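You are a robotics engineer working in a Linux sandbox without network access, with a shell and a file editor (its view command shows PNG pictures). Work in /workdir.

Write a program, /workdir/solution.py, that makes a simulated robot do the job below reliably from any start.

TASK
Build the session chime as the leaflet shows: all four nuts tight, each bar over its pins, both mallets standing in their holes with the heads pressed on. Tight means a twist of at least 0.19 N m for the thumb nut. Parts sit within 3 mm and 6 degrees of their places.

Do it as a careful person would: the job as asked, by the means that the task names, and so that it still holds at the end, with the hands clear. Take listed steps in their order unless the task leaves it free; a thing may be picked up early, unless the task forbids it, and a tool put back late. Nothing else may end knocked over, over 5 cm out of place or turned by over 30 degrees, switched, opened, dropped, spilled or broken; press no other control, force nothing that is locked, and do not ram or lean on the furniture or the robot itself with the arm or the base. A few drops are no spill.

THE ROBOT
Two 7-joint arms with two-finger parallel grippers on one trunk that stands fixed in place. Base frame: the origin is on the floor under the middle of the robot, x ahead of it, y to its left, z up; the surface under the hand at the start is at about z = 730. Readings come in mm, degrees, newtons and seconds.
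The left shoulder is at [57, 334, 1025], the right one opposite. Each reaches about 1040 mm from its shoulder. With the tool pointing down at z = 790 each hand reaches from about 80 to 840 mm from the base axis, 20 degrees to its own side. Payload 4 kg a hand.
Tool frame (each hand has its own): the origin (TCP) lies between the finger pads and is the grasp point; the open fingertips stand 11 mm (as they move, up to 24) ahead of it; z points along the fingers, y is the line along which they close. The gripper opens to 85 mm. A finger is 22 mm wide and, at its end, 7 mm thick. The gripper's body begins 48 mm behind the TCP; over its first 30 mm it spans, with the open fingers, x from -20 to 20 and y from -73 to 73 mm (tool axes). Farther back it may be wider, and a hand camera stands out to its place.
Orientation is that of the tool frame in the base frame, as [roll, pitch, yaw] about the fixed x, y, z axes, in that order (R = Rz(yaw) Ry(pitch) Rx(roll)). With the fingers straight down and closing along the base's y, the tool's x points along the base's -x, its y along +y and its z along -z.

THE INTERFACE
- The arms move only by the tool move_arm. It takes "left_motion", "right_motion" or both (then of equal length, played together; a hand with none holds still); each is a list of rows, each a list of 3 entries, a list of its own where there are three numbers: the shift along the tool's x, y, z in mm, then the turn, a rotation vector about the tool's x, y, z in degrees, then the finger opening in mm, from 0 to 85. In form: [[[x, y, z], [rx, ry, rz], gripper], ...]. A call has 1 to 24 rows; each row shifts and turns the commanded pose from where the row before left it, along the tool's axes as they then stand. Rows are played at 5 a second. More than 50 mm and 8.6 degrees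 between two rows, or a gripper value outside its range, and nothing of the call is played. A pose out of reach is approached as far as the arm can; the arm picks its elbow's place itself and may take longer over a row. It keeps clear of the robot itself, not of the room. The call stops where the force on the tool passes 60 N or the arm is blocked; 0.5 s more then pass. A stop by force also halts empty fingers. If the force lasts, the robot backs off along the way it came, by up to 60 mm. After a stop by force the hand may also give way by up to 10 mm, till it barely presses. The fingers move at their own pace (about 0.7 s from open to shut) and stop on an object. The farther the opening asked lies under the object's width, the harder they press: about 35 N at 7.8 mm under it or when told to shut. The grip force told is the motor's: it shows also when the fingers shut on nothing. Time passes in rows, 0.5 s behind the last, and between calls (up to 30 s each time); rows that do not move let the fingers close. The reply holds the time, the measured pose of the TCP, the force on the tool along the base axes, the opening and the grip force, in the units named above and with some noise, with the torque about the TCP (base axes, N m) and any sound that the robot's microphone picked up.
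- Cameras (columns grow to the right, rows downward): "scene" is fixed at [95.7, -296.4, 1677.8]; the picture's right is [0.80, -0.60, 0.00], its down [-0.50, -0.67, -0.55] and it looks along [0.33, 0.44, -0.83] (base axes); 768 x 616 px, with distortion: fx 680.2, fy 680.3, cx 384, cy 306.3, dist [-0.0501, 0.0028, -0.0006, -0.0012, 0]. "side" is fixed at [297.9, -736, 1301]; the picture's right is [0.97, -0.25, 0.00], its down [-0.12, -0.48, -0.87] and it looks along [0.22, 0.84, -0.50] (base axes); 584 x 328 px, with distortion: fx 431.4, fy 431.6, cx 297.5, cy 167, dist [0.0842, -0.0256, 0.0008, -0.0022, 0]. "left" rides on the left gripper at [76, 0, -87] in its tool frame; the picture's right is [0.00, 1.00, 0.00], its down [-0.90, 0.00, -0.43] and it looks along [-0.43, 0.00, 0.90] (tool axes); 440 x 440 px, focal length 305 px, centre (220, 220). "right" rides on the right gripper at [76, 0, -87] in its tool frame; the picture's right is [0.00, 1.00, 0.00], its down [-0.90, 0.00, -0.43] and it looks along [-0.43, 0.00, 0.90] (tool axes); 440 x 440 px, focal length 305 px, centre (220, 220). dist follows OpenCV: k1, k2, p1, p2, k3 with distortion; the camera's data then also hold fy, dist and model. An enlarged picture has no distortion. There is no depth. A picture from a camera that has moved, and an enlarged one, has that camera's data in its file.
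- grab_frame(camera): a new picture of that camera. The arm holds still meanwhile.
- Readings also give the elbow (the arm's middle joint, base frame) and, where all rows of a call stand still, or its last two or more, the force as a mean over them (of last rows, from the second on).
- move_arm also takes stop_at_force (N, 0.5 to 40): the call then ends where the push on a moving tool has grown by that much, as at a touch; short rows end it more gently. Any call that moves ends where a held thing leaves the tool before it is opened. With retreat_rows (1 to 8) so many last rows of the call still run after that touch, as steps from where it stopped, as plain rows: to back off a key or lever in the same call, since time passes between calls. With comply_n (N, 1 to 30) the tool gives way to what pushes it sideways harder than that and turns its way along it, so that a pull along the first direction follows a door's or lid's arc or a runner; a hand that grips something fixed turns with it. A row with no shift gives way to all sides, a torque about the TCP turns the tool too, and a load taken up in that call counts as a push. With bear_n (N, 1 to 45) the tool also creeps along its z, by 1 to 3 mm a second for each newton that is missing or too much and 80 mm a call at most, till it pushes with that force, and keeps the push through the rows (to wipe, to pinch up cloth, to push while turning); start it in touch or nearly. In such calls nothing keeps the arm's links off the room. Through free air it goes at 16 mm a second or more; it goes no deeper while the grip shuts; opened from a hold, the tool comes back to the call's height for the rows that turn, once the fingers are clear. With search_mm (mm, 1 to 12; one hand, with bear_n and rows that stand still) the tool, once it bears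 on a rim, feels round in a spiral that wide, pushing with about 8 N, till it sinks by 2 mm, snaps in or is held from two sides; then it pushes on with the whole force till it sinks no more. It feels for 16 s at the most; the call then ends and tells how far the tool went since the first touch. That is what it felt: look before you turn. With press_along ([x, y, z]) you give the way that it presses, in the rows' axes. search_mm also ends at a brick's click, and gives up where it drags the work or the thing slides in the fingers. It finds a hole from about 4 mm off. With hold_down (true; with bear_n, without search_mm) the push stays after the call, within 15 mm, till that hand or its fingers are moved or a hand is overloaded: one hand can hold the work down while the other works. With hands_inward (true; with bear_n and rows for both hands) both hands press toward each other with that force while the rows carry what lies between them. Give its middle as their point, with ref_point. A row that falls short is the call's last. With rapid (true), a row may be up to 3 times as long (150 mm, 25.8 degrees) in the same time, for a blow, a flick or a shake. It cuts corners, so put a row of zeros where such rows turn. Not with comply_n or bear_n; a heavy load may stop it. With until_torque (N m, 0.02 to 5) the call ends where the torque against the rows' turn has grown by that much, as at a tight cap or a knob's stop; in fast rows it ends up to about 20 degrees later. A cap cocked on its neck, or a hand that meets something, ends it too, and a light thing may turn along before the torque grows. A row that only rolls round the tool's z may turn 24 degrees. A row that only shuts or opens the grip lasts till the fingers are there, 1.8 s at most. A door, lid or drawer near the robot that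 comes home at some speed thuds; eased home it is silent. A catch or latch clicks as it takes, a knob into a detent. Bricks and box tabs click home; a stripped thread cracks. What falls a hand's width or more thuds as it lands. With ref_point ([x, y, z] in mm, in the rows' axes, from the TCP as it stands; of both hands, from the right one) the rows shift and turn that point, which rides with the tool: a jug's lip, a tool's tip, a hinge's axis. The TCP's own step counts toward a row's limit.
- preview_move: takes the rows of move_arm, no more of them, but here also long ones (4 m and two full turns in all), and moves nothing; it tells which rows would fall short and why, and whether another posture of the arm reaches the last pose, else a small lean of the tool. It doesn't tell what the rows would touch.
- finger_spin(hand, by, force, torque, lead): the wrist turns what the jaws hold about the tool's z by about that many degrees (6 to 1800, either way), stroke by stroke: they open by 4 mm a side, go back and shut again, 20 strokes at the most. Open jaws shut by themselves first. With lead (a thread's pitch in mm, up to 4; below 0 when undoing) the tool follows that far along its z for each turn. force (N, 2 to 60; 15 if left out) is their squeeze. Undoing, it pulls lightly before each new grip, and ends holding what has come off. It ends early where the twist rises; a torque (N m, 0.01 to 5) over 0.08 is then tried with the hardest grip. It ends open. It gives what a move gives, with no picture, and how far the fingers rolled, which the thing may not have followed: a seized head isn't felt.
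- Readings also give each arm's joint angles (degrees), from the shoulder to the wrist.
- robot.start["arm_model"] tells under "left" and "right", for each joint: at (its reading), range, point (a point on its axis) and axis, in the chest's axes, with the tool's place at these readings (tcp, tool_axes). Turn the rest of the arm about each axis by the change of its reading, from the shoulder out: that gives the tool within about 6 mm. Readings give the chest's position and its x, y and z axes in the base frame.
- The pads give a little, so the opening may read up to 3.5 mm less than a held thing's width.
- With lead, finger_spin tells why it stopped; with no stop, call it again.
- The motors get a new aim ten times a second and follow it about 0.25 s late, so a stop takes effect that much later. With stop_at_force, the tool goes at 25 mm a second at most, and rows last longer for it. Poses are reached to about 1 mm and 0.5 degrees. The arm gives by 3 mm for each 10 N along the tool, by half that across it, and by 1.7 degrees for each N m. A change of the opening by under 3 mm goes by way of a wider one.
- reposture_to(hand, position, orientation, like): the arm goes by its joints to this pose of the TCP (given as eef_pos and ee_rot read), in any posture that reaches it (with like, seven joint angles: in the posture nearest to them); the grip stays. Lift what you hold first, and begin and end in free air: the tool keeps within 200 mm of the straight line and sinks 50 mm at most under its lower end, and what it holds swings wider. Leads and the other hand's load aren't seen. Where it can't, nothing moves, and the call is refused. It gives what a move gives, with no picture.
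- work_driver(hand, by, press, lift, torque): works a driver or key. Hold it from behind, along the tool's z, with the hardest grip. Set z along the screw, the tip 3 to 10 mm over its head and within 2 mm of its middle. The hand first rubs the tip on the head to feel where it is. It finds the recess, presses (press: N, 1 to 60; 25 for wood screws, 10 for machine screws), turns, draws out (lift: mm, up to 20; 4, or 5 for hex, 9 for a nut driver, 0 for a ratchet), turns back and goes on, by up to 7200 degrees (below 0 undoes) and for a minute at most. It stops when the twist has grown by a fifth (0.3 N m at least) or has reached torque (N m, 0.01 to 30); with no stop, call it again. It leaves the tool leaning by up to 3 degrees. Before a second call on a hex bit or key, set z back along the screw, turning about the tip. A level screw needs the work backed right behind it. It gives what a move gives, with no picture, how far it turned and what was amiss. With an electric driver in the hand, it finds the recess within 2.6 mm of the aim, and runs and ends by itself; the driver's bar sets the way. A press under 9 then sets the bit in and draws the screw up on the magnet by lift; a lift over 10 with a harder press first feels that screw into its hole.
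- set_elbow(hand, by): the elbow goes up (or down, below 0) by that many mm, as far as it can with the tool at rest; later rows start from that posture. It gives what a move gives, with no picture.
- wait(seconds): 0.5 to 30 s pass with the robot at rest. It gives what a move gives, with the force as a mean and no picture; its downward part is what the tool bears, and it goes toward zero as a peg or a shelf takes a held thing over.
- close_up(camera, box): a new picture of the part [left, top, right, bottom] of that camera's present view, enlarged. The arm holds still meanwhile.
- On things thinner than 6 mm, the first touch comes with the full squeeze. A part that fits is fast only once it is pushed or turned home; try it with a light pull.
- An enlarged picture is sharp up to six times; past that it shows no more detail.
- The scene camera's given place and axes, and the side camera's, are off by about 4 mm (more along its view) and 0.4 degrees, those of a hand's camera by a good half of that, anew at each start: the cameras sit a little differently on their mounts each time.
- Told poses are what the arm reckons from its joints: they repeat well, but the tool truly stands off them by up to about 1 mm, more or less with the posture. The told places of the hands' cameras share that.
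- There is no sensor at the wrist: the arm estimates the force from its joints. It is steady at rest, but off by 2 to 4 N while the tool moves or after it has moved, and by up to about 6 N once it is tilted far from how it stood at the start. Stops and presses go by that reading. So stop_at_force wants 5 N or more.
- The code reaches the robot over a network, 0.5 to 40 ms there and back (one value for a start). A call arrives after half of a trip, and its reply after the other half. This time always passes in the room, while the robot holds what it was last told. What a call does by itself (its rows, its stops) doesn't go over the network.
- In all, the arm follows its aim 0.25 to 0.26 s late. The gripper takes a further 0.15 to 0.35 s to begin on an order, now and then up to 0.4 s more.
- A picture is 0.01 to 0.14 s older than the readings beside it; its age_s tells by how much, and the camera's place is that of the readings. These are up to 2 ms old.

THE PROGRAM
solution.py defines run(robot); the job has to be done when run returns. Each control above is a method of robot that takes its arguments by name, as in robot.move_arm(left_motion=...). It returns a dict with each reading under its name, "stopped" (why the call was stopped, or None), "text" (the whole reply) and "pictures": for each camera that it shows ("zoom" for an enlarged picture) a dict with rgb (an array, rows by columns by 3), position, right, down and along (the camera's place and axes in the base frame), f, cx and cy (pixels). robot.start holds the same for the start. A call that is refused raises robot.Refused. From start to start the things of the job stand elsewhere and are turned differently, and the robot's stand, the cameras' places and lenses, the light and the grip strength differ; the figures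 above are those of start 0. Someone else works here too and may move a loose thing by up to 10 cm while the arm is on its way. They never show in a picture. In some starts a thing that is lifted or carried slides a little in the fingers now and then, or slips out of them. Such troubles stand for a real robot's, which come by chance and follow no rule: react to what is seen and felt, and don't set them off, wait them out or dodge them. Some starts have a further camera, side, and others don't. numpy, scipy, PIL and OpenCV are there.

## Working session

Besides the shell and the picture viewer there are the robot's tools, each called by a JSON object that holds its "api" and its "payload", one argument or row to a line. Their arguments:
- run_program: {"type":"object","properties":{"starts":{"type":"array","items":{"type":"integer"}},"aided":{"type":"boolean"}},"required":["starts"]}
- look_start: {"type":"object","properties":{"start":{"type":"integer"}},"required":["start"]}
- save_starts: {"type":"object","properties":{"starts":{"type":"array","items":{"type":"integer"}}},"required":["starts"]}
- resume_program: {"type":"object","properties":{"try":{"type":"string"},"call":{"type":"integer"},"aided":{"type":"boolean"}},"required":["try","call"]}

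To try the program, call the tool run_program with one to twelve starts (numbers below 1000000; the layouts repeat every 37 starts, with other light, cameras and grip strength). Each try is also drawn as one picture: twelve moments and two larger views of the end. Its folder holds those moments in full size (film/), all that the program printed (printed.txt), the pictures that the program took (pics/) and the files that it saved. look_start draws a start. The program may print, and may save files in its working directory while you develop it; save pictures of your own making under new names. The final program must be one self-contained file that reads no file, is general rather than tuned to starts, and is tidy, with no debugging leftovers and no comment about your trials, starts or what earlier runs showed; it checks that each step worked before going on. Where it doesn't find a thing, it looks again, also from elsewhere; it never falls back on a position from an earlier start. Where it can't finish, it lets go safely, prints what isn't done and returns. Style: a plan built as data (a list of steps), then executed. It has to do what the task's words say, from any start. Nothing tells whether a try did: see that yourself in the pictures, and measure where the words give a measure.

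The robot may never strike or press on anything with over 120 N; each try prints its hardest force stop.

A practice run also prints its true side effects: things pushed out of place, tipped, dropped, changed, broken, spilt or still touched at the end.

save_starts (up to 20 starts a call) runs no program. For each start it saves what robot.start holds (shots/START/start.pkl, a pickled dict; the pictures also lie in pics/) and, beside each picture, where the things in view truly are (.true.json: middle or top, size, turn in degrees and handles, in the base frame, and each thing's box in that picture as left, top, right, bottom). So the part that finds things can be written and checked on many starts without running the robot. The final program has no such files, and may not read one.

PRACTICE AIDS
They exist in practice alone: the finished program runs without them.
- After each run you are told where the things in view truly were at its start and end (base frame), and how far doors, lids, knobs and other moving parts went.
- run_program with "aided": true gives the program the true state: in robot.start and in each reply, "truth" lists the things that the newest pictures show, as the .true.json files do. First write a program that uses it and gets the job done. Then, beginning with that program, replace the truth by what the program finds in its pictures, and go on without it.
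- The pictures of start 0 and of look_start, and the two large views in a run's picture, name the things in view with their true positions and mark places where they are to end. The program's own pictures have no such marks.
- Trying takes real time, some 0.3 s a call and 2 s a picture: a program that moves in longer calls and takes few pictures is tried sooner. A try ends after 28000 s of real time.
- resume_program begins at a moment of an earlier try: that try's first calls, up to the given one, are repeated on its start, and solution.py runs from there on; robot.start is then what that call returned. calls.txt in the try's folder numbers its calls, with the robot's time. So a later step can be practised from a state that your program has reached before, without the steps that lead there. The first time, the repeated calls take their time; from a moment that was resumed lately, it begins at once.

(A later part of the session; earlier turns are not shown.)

```bash
cd /workdir && ls && wc -l src/*.py
```

```text
__pycache__
ba.py
cal.pkl
cx.py
cy.py
dr.py
dv.py
ed.py
exp0.py
m2.py
mk
mon.txt
mont.py
pics
pk.py
runs
shots
solution.py
src
src_v1
src_v2
src_v3
start0
t1.py
t10.py
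t11.py
t12.py
t13.py
t14.py
t15.py
t16.py
t17.py
t18.py
t19.py
t2.py
t20.py
t21.py
t22.py
t23.py
t24.py
t25.py
t26.py
t27.py
t28.py
t29.py
t3.py
t30.py
t31.py
t32.py
t33.py
t34.py
t35.py
t36.py
t37.py
t4.py
t5.py
t6.py
t7.py
t8.py
t9.py
topv.py
tr.py
v
   409 src/a_core.py
   288 src/b_vision.py
   224 src/c_parts.py
   243 src/d_find.py
    34 src/dev.py
   220 src/e_plan.py
   684 src/f_job.py
    24 src/x_collect.py
    47 src/x_drop.py
    29 src/x_fast.py
    11 src/x_hand.py
     1 src/x_none.py
    14 src/x_pink.py
   123 src/x_try.py
  2351 total
```

View /workdir/v/a.png

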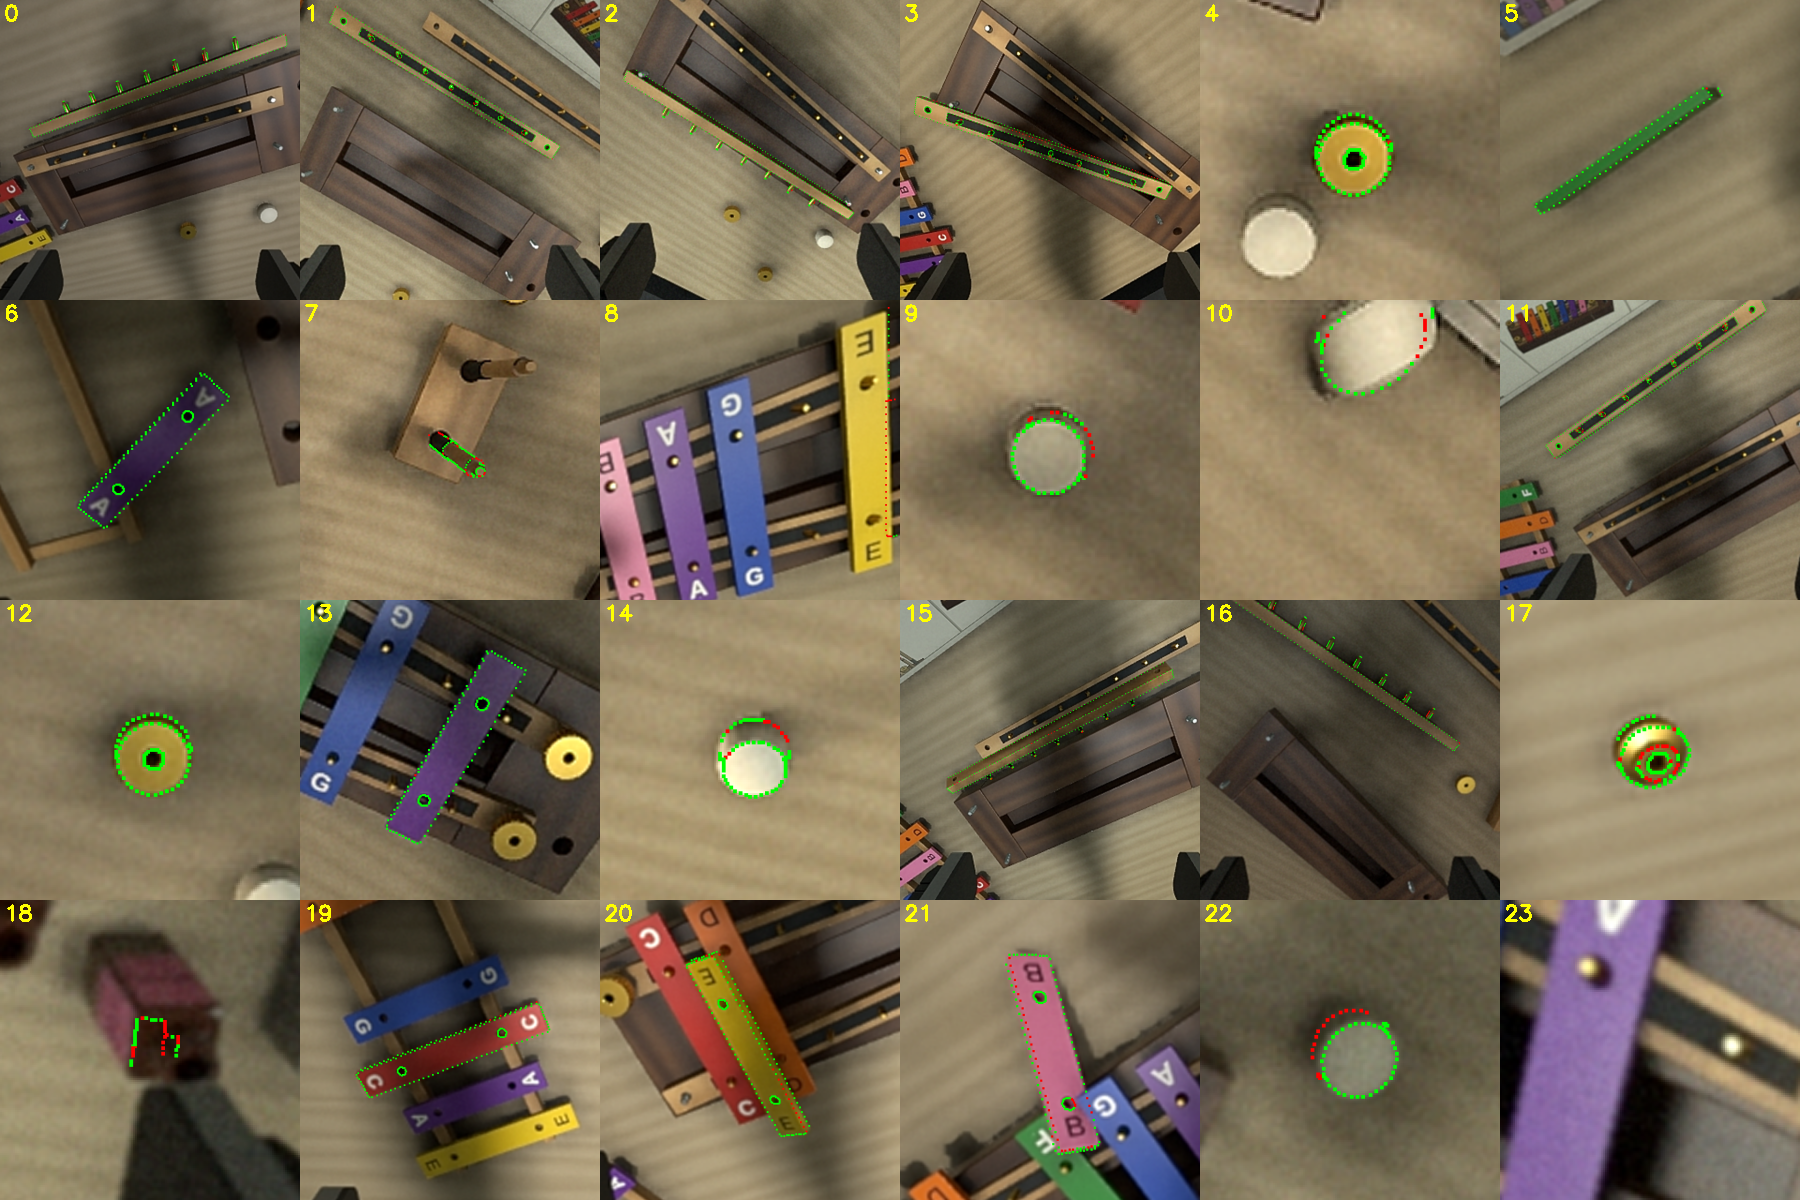

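```bash
cd /workdir && cat src/a_core.py
```

```text
"""Builds the session chime: rails, thumb nuts, bars, mallet sticks and heads.

Lengths are in mm, angles in degrees, poses are 4 x 4 matrices in the base frame.
"""
import contextlib
import functools
import itertools
import math
from collections import namedtuple

import cv2
import numpy as np
from scipy import ndimage, optimize
from scipy.spatial.transform import Rotation


class Trouble(Exception):
    """A step did not work out; it may be tried again."""


class BoxMoved(Trouble):
    """The box is not where it was last seen."""


class NoWay(Trouble):
    """The hand cannot get to a pose from where it stands."""


def note(*words):
    print(*words)


# ---------------------------------------------------------------- geometry

def vec(*values):
    return np.array(values, float)


UP = vec(0, 0, 1)


def unit(v):
    return v / np.maximum(np.linalg.norm(v, axis=-1, keepdims=True), 1e-9)


def rot(vector):
    return cv2.Rodrigues(np.radians(np.asarray(vector, float)))[0]


def rotvec(R):
    return Rotation.from_matrix(R).as_rotvec(degrees=True)


def frame(position=(0, 0, 0), R=np.eye(3)):
    T = np.eye(4)
    T[:3, :3], T[:3, 3] = R, position
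    return T


def flat(x, y, z, yaw=0.0):
    return frame((x, y, z), rot((0, 0, yaw)))


def inv(T):
    return frame(-T[:3, :3].T @ T[:3, 3], T[:3, :3].T)


def apply(T, points):
    return np.asarray(points, float) @ T[:3, :3].T + T[:3, 3]


def shifted(T, shift):
    return frame(T[:3, 3] + shift, T[:3, :3])


def backed(tool, distance):
    return tool @ frame((0, 0, -distance))


def heading(v):
    return math.degrees(math.atan2(v[1], v[0]))


def direction(angle):
    return vec(math.cos(math.radians(angle)), math.sin(math.radians(angle)), 0)


def wrap(angle, period=360.0):
    return (angle + period / 2) % period - period / 2


def angle_between(a, b):
    return np.degrees(np.arccos(np.clip(unit(a) @ unit(b), -1, 1)))


def swing(a, b):
    """The shortest turn that takes direction a to direction b, as a rotation vector."""
    return unit(np.cross(a, b)) * angle_between(a, b)


def tool_rotation(yaw, tilt=(0, 0, 0)):
    """Fingers down with the camera toward yaw, then tilted by a level rotation vector."""
    return rot(tilt) @ rot((0, 0, yaw)) @ np.diag([1.0, -1.0, -1.0])


def yaw_and_tilt(R):
    tilt = swing(-UP, R[:, 2])
    return heading((rot(tilt).T @ R)[:, 0]), tilt


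def lean(toward, angle):
    """The tilt that swings the fingers from straight down toward a heading."""
    return angle * direction(toward - 90)


# ---------------------------------------------------------------- blocks
# Solids are arrays with one row for each block: its middle, half sizes and rotation.

NOTHING = np.empty((0, 15))


def corners(xs, ys, zs):
    return np.array(list(itertools.product(xs, ys, zs)), float)


def block(xs, ys, zs):
    ends = np.array([xs, ys, zs], float)
    return np.r_[ends.mean(1), np.abs(ends[:, 1] - ends[:, 0]) / 2, np.eye(3).ravel()][None]


def posed(pose, blocks):
    turned = pose[:3, :3] @ blocks[:, 6:].reshape(-1, 3, 3)
    return np.hstack([apply(pose, blocks[:, :3]), blocks[:, 3:6], turned.reshape(-1, 9)])


def block_corners(blocks, margin=0.0):
    signs = corners((-1, 1), (-1, 1), (-1, 1))
    return blocks[:, None, :3] + np.einsum("nij,nkj->nki", blocks[:, 6:].reshape(-1, 3, 3),
                                           signs * (blocks[:, None, 3:6] + margin))


def gap(these, those, enough=40.0):
    """A lower bound of the distance between two solids, negative where they overlap."""
    spread = lambda b: np.einsum("nij,nj->ni", np.abs(b[:, 6:].reshape(-1, 3, 3)), b[:, 3:6])
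    apart = np.abs(these[:, None, :3] - those[:, :3]) - spread(these)[:, None] - spread(those)
    i, k = np.nonzero(apart.max(-1) < enough)
    if not len(i):
        return enough
    a, b = these[i], those[k]
    A, B, offset = a[:, 6:].reshape(-1, 3, 3), b[:, 6:].reshape(-1, 3, 3), b[:, :3] - a[:, :3]
    across = np.abs(A.transpose(0, 2, 1) @ B)
    on_a = np.abs(np.einsum("nij,ni->nj", A, offset)) - a[:, 3:6] - np.einsum("nij,nj->ni", across, b[:, 3:6])
    on_b = np.abs(np.einsum("nij,ni->nj", B, offset)) - b[:, 3:6] - np.einsum("nij,ni->nj", across, a[:, 3:6])
    return min(enough, np.hstack([on_a, on_b, apart[i, k]]).max(1).min())


def shaded(points, eye, blocks):
    """Which of the points a block hides from the eye."""
    middle, size = points.mean(0), np.ptp(points, axis=0).max() + 150
    blocks = blocks[np.linalg.norm(blocks[:, :3] - middle, axis=1) - np.linalg.norm(blocks[:, 3:6], axis=1) < size]
    R, half = blocks[:, 6:].reshape(-1, 3, 3), blocks[:, 3:6] - 0.4
    start = np.einsum("nij,pni->pnj", R, points[:, None] - blocks[:, :3])
    way = np.einsum("nij,pi->pnj", R, eye - points) + 1e-9
    a, b = (-half - start) / way, (half - start) / way
    return (np.maximum(np.minimum(a, b).max(-1), 0.012) < np.maximum(a, b).min(-1)).any(1)


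# ---------------------------------------------------------------- arms

ROW_SHIFT, ROW_TURN, CALL_ROWS = 40.0, 8.3, 24
UPPER_ARM, FOREARM, WRIST_TO_TCP = 421.0, 314.5, 309.5
NEAREST, ARM_SPAN, STEEPEST, STRAIGHTEST = 265.0, 728.0, 82.0, 7.0
# Walls may stand beside the table, so elbows and hands keep within these distances from its middle.
ELBOW_ROOM, HAND_ROOM = 485.0, 560.0


class Posture(namedtuple("Posture", "stretch rise bend twist elbow")):
    """stretch: from shoulder to wrist. rise: of the upper arm. bend and twist: of the last two joints."""

    def cramped(self):
        return self.stretch < NEAREST or self.rise > STEEPEST or self.bend < STRAIGHTEST

    def passable(self):
        return NEAREST - 30 < self.stretch < ARM_SPAN + 6 and self.bend > 0 and abs(self.elbow[1]) < ELBOW_ROOM + 10

    def near_wall(self):
        """Whether the elbow, which the arm places by itself, might swing out too far."""
        return abs(self.elbow[1]) > ELBOW_ROOM - 60 or self.stretch < NEAREST + 50


def fingertip(opening):
    """How far the fingertips stand ahead of the TCP."""
    return 24.0 - 57.0 * (0.998 - np.sqrt(1 - (opening / 114.0 - 0.087) ** 2))


class Arm:
    def __init__(self, robot, name):
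        self.robot, self.name = robot, name
        start = robot.start
        model = start["arm_model"][name]
        chest = frame(start["chest position"], np.array(start["chest axes"]).T)
        self.shoulder = apply(chest, model["point"][1])
        self.side = 1 if name == "left" else -1
        self.ready = frame((500, 334 * self.side, 1080), tool_rotation(0))
        self.rest = frame((715, 420 * self.side, 1285), tool_rotation(0, lean(0, 60)))
        self.bias, self.sounds = np.zeros(3), ""
        self.read(start)
        self.aim = self.pose.copy()
        self.opening = 85.0
        self.told_mount = inv(self.pose) @ camera_frame(start["pictures"][name])
        self.focal = start["pictures"][name]["f"]
        self.mount_error = np.eye(4)

    def read(self, reply):
        get = lambda key: np.array(reply[f"{self.name}_{key}"], float)
        self.pose = frame(get("eef_pos") - self.bias,
                          Rotation.from_euler("xyz", get("ee_rot"), degrees=True).as_matrix())
        self.joints, self.force, self.moment = get("joint angles"), get("ft_force"), get("moment")
        self.width, self.elbow = float(get("grip_width")), get("elbow")
        self.stopped, self.text, self.reply = reply["stopped"], reply["text"], reply
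        self.sounds += "".join(line for line in self.text.splitlines() if line.startswith("heard"))

    def send(self, control, **arguments):
        try:
            self.read(getattr(self.robot, control)(**arguments))
        except self.robot.Refused as refusal:
            raise Trouble(f"{control} was refused: {refusal}") from refusal

    @property
    def position(self):
        return self.pose[:3, 3]

    def correct(self, error):
        """Takes a measured error out of the arm's readings."""
        self.bias = self.bias + error
        self.pose, self.aim = shifted(self.pose, -error), shifted(self.aim, -error)

    def resting(self):
        return np.linalg.norm(self.position - self.rest[:3, 3]) < 15

    def posture(self, pose):
        """How the arm stands at the pose with its elbow up."""
        wrist = pose[:3, 3] - WRIST_TO_TCP * pose[:3, 2] - self.shoulder
        stretch, out = math.hypot(*wrist), direction(heading(wrist))
        spread = (UPPER_ARM ** 2 + stretch ** 2 - FOREARM ** 2) / (2 * UPPER_ARM * stretch)
        rise = math.asin(wrist[2] / stretch) + math.acos(min(spread, 1))
        elbow = UPPER_ARM * (math.cos(rise) * out + math.sin(rise) * UP)
        x, y, z = (wrist - elbow) @ pose[:3, :3]
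        inward = pose[:3, :3] @ vec(y, -x, 0) @ vec(-out[1], out[0], 0)
        hinge = vec(y, -x, 0) * np.sign(inward)
        return Posture(stretch, math.degrees(rise), math.degrees(math.atan2(inward, z)),
                       math.degrees(math.atan2(hinge[0], -hinge[1])), self.shoulder + elbow)

    def reaches(self, pose, margin=0.0):
        posture = self.posture(pose)
        return (posture.stretch < ARM_SPAN - margin and posture.bend < 110 and abs(posture.elbow[1]) < ELBOW_ROOM
                and not posture.cramped())

    def azimuth(self, point):
        return heading(point - self.shoulder)

    def twist(self, pose):
        return self.posture(pose).twist

    def present_twist(self, pose):
        """The twist at a pose on the present way, which may lie past half a turn."""
        if abs(wrap(self.twist(pose) - self.twist(self.pose))) > 20:
            return self.twist(pose)
        by_joint = -self.side * self.joints[6]
        return by_joint + wrap(self.twist(pose) - by_joint)

    def path(self, start, goal, step=ROW_SHIFT):
        """Poses on the straight line to the goal; the wrist turns through the middle of its range."""
        (yaw0, tilt0), (yaw1, tilt1) = yaw_and_tilt(start[:3, :3]), yaw_and_tilt(goal[:3, :3])
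        turn = wrap(yaw1 - yaw0)
        if abs(turn) > 20:
            turn += 360 * round((self.twist(goal) - self.present_twist(start) - turn) / 360)
        shift = goal[:3, 3] - start[:3, 3]
        count = int(np.ceil(max(1e-3, np.linalg.norm(shift) / step,
                                np.hypot(turn, np.linalg.norm(tilt1 - tilt0)) / (ROW_TURN - 0.3))))
        return [frame(start[:3, 3] + s * shift, tool_rotation(yaw0 + s * turn, tilt0 + s * (tilt1 - tilt0)))
                for s in np.arange(1, count + 1) / count]

    def rows(self, poses):
        rows, last = [], self.aim
        for pose in poses:
            step = inv(last) @ pose
            rows.append([step[:3, 3].tolist(), rotvec(step[:3, :3]).tolist(), float(self.opening)])
            last = pose
        return rows

    def play(self, poses, **options):
        """Sends the poses as rows; False if the motion was stopped on the way."""
        wary = not options and len(poses) > 7 and any(self.posture(pose).near_wall() for pose in poses)
        size = 4 if wary else CALL_ROWS
        for first in range(0, len(poses), size):
            if wary:
                self.raise_elbow()
            part = poses[first:first + size]
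            self.send("move_arm", **{f"{self.name}_motion": self.rows(part)}, **options)
            self.aim = self.pose.copy() if self.stopped or "commanded pose" in self.text else part[-1]
            trace(self, options)
            if self.stopped or "out of reach" in self.text and first + size < len(poses):
                return False
        return True

    def route(self, goals, step=ROW_SHIFT):
        poses, last = [], self.aim
        for goal in goals:
            poses += self.path(last, goal, step)[:-1] + [goal, goal]
            last = goal
        return poses

    def come_to(self, poses):
        """Plays the poses in free air and lets the hand come to rest at the last."""
        arrived = self.play(poses + [poses[-1]])
        if arrived and np.linalg.norm(self.position - poses[-1][:3, 3]) > 4:
            arrived = self.play([poses[-1]] * 6)
        off = inv(poses[-1]) @ self.pose
        distance, turn = np.linalg.norm(off[:3, 3]), rotvec(off[:3, :3])
        if not arrived or distance > 8 or np.linalg.norm(turn) > 3:
            log("SHORT", show(off), extra(self.text))  # dev
            self.aim = self.pose.copy()
            raise Trouble(f"the {self.name} arm did not get there ({self.stopped or 'out of reach'})")
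        self.aim = self.aim @ frame((0.9 if distance > 1.2 else 0.4) * off[:3, 3], rot(0.4 * turn))

    def go(self, *goals, opening=None, step=ROW_SHIFT):
        if opening is not None:
            self.opening = opening
        self.come_to(self.route(goals, step))

    def settle(self, goal, points, tolerance=0.45):
        """Goes to the goal and corrects till the points, given in the tool's frame, stand over their places."""
        self.go(goal, step=15)
        for attempt in range(6):
            miss = (apply(goal, points) - apply(self.pose, points))
            turn = rotvec(goal[:3, :3] @ self.pose[:3, :3].T)
            askew = attempt < 3 and abs(turn[2]) > 0.3 and np.linalg.norm(miss[0, :2] - miss[-1, :2]) > 2 * tolerance
            if np.linalg.norm(miss.mean(0)[:2]) < tolerance and not askew:
                return
            aim = frame(self.aim[:3, 3] + 0.8 * miss.mean(0), rot(0.8 * turn[2] * askew * UP) @ self.aim[:3, :3])
            self.come_to([shifted(aim, 2 * UP), aim, aim])

    def feel(self, shift, force=7.0, step=2.0):
        """Moves slowly by the shift; True if the hand touched something on the way."""
        goal = shifted(self.aim, shift)
        return not self.play(self.route([goal], step), stop_at_force=force)

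    def close_in(self, goal):
        """Advances along the tool's axis to the goal's depth, or to just short of a touch near it."""
        short = lambda: (goal[:3, 3] - self.position) @ goal[:3, 2]
        for _ in range(3):
            if short() > 0.7 and self.feel(short() * goal[:3, 2], step=3):
                if short() > 2.5:
                    raise Trouble("the fingers met something on the way in")
                self.go(backed(self.aim, 1.2))
                return

    def grip(self, opening):
        self.opening = opening
        self.play([self.aim])

    def call(self, control, **arguments):
        self.send(control, hand=self.name, **arguments)
        self.aim = self.pose.copy()
        trace(self, control)

    def raise_elbow(self):
        top = self.posture(self.pose).elbow
        if np.linalg.norm(top - self.elbow) > 70 or self.side * self.elbow[1] > max(self.side * top[1] + 15, ELBOW_ROOM - 35):
            self.call("set_elbow", by=float(top[2] - self.elbow[2] + 10))

    def reposture(self, pose):
        """Goes to the pose by the joints, into the posture with the elbow up and the wrist unwound."""
        angles = Rotation.from_matrix(pose[:3, :3]).as_euler("xyz", degrees=True)
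        self.call("reposture_to", position=(pose[:3, 3] + self.bias).tolist(), orientation=angles.tolist(),
                  like=[0, 20, 0, 80, 0, 80, 0])

    def unwind(self):
        """Brings an arm that has got into an awkward posture back to the usual one."""
        _, shoulder, swivel, _, forearm, wrist, _ = self.joints
        if min(shoulder, wrist) < 0 or max(abs(swivel), abs(forearm)) > 110:
            self.play(self.path(self.aim, frame((*self.position[:2], 1080), self.aim[:3, :3])))
            self.reposture(self.ready)

    def camera(self, pose=None):
        return (self.pose if pose is None else pose) @ self.told_mount @ self.mount_error

    def look(self, points=None, margin=8.0):
        """A picture from the hand's camera, enlarged round the points if any are given."""
        box = None
        if points is not None:
            seen = apply(inv(self.camera()), np.atleast_2d(points))
            depth = np.maximum(seen[:, 2:], 20)
            pixels = np.clip(220 + self.focal * seen[:, :2] / depth, 0, 440)
            low, high = pixels.min(0), pixels.max(0)
            half = int(np.clip((high - low).max() / 2 + self.focal * margin / depth.mean(), 37, 220))
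            u, v = np.clip(np.round((low + high) / 2).astype(int), half, 440 - half).tolist()
            box = [u - half, v - half, u + half, v + half] if half < 200 else None
        if box:
            picture = self.robot.close_up(camera=self.name, box=box)["pictures"]["zoom"]
        else:
            picture = self.robot.grab_frame(camera=self.name)["pictures"][self.name]
        return View(picture, self)


def camera_frame(picture):
    R = np.column_stack([picture["right"], picture["down"], picture["along"]])
    return frame(picture["position"], Rotation.from_matrix(R).as_matrix())
```

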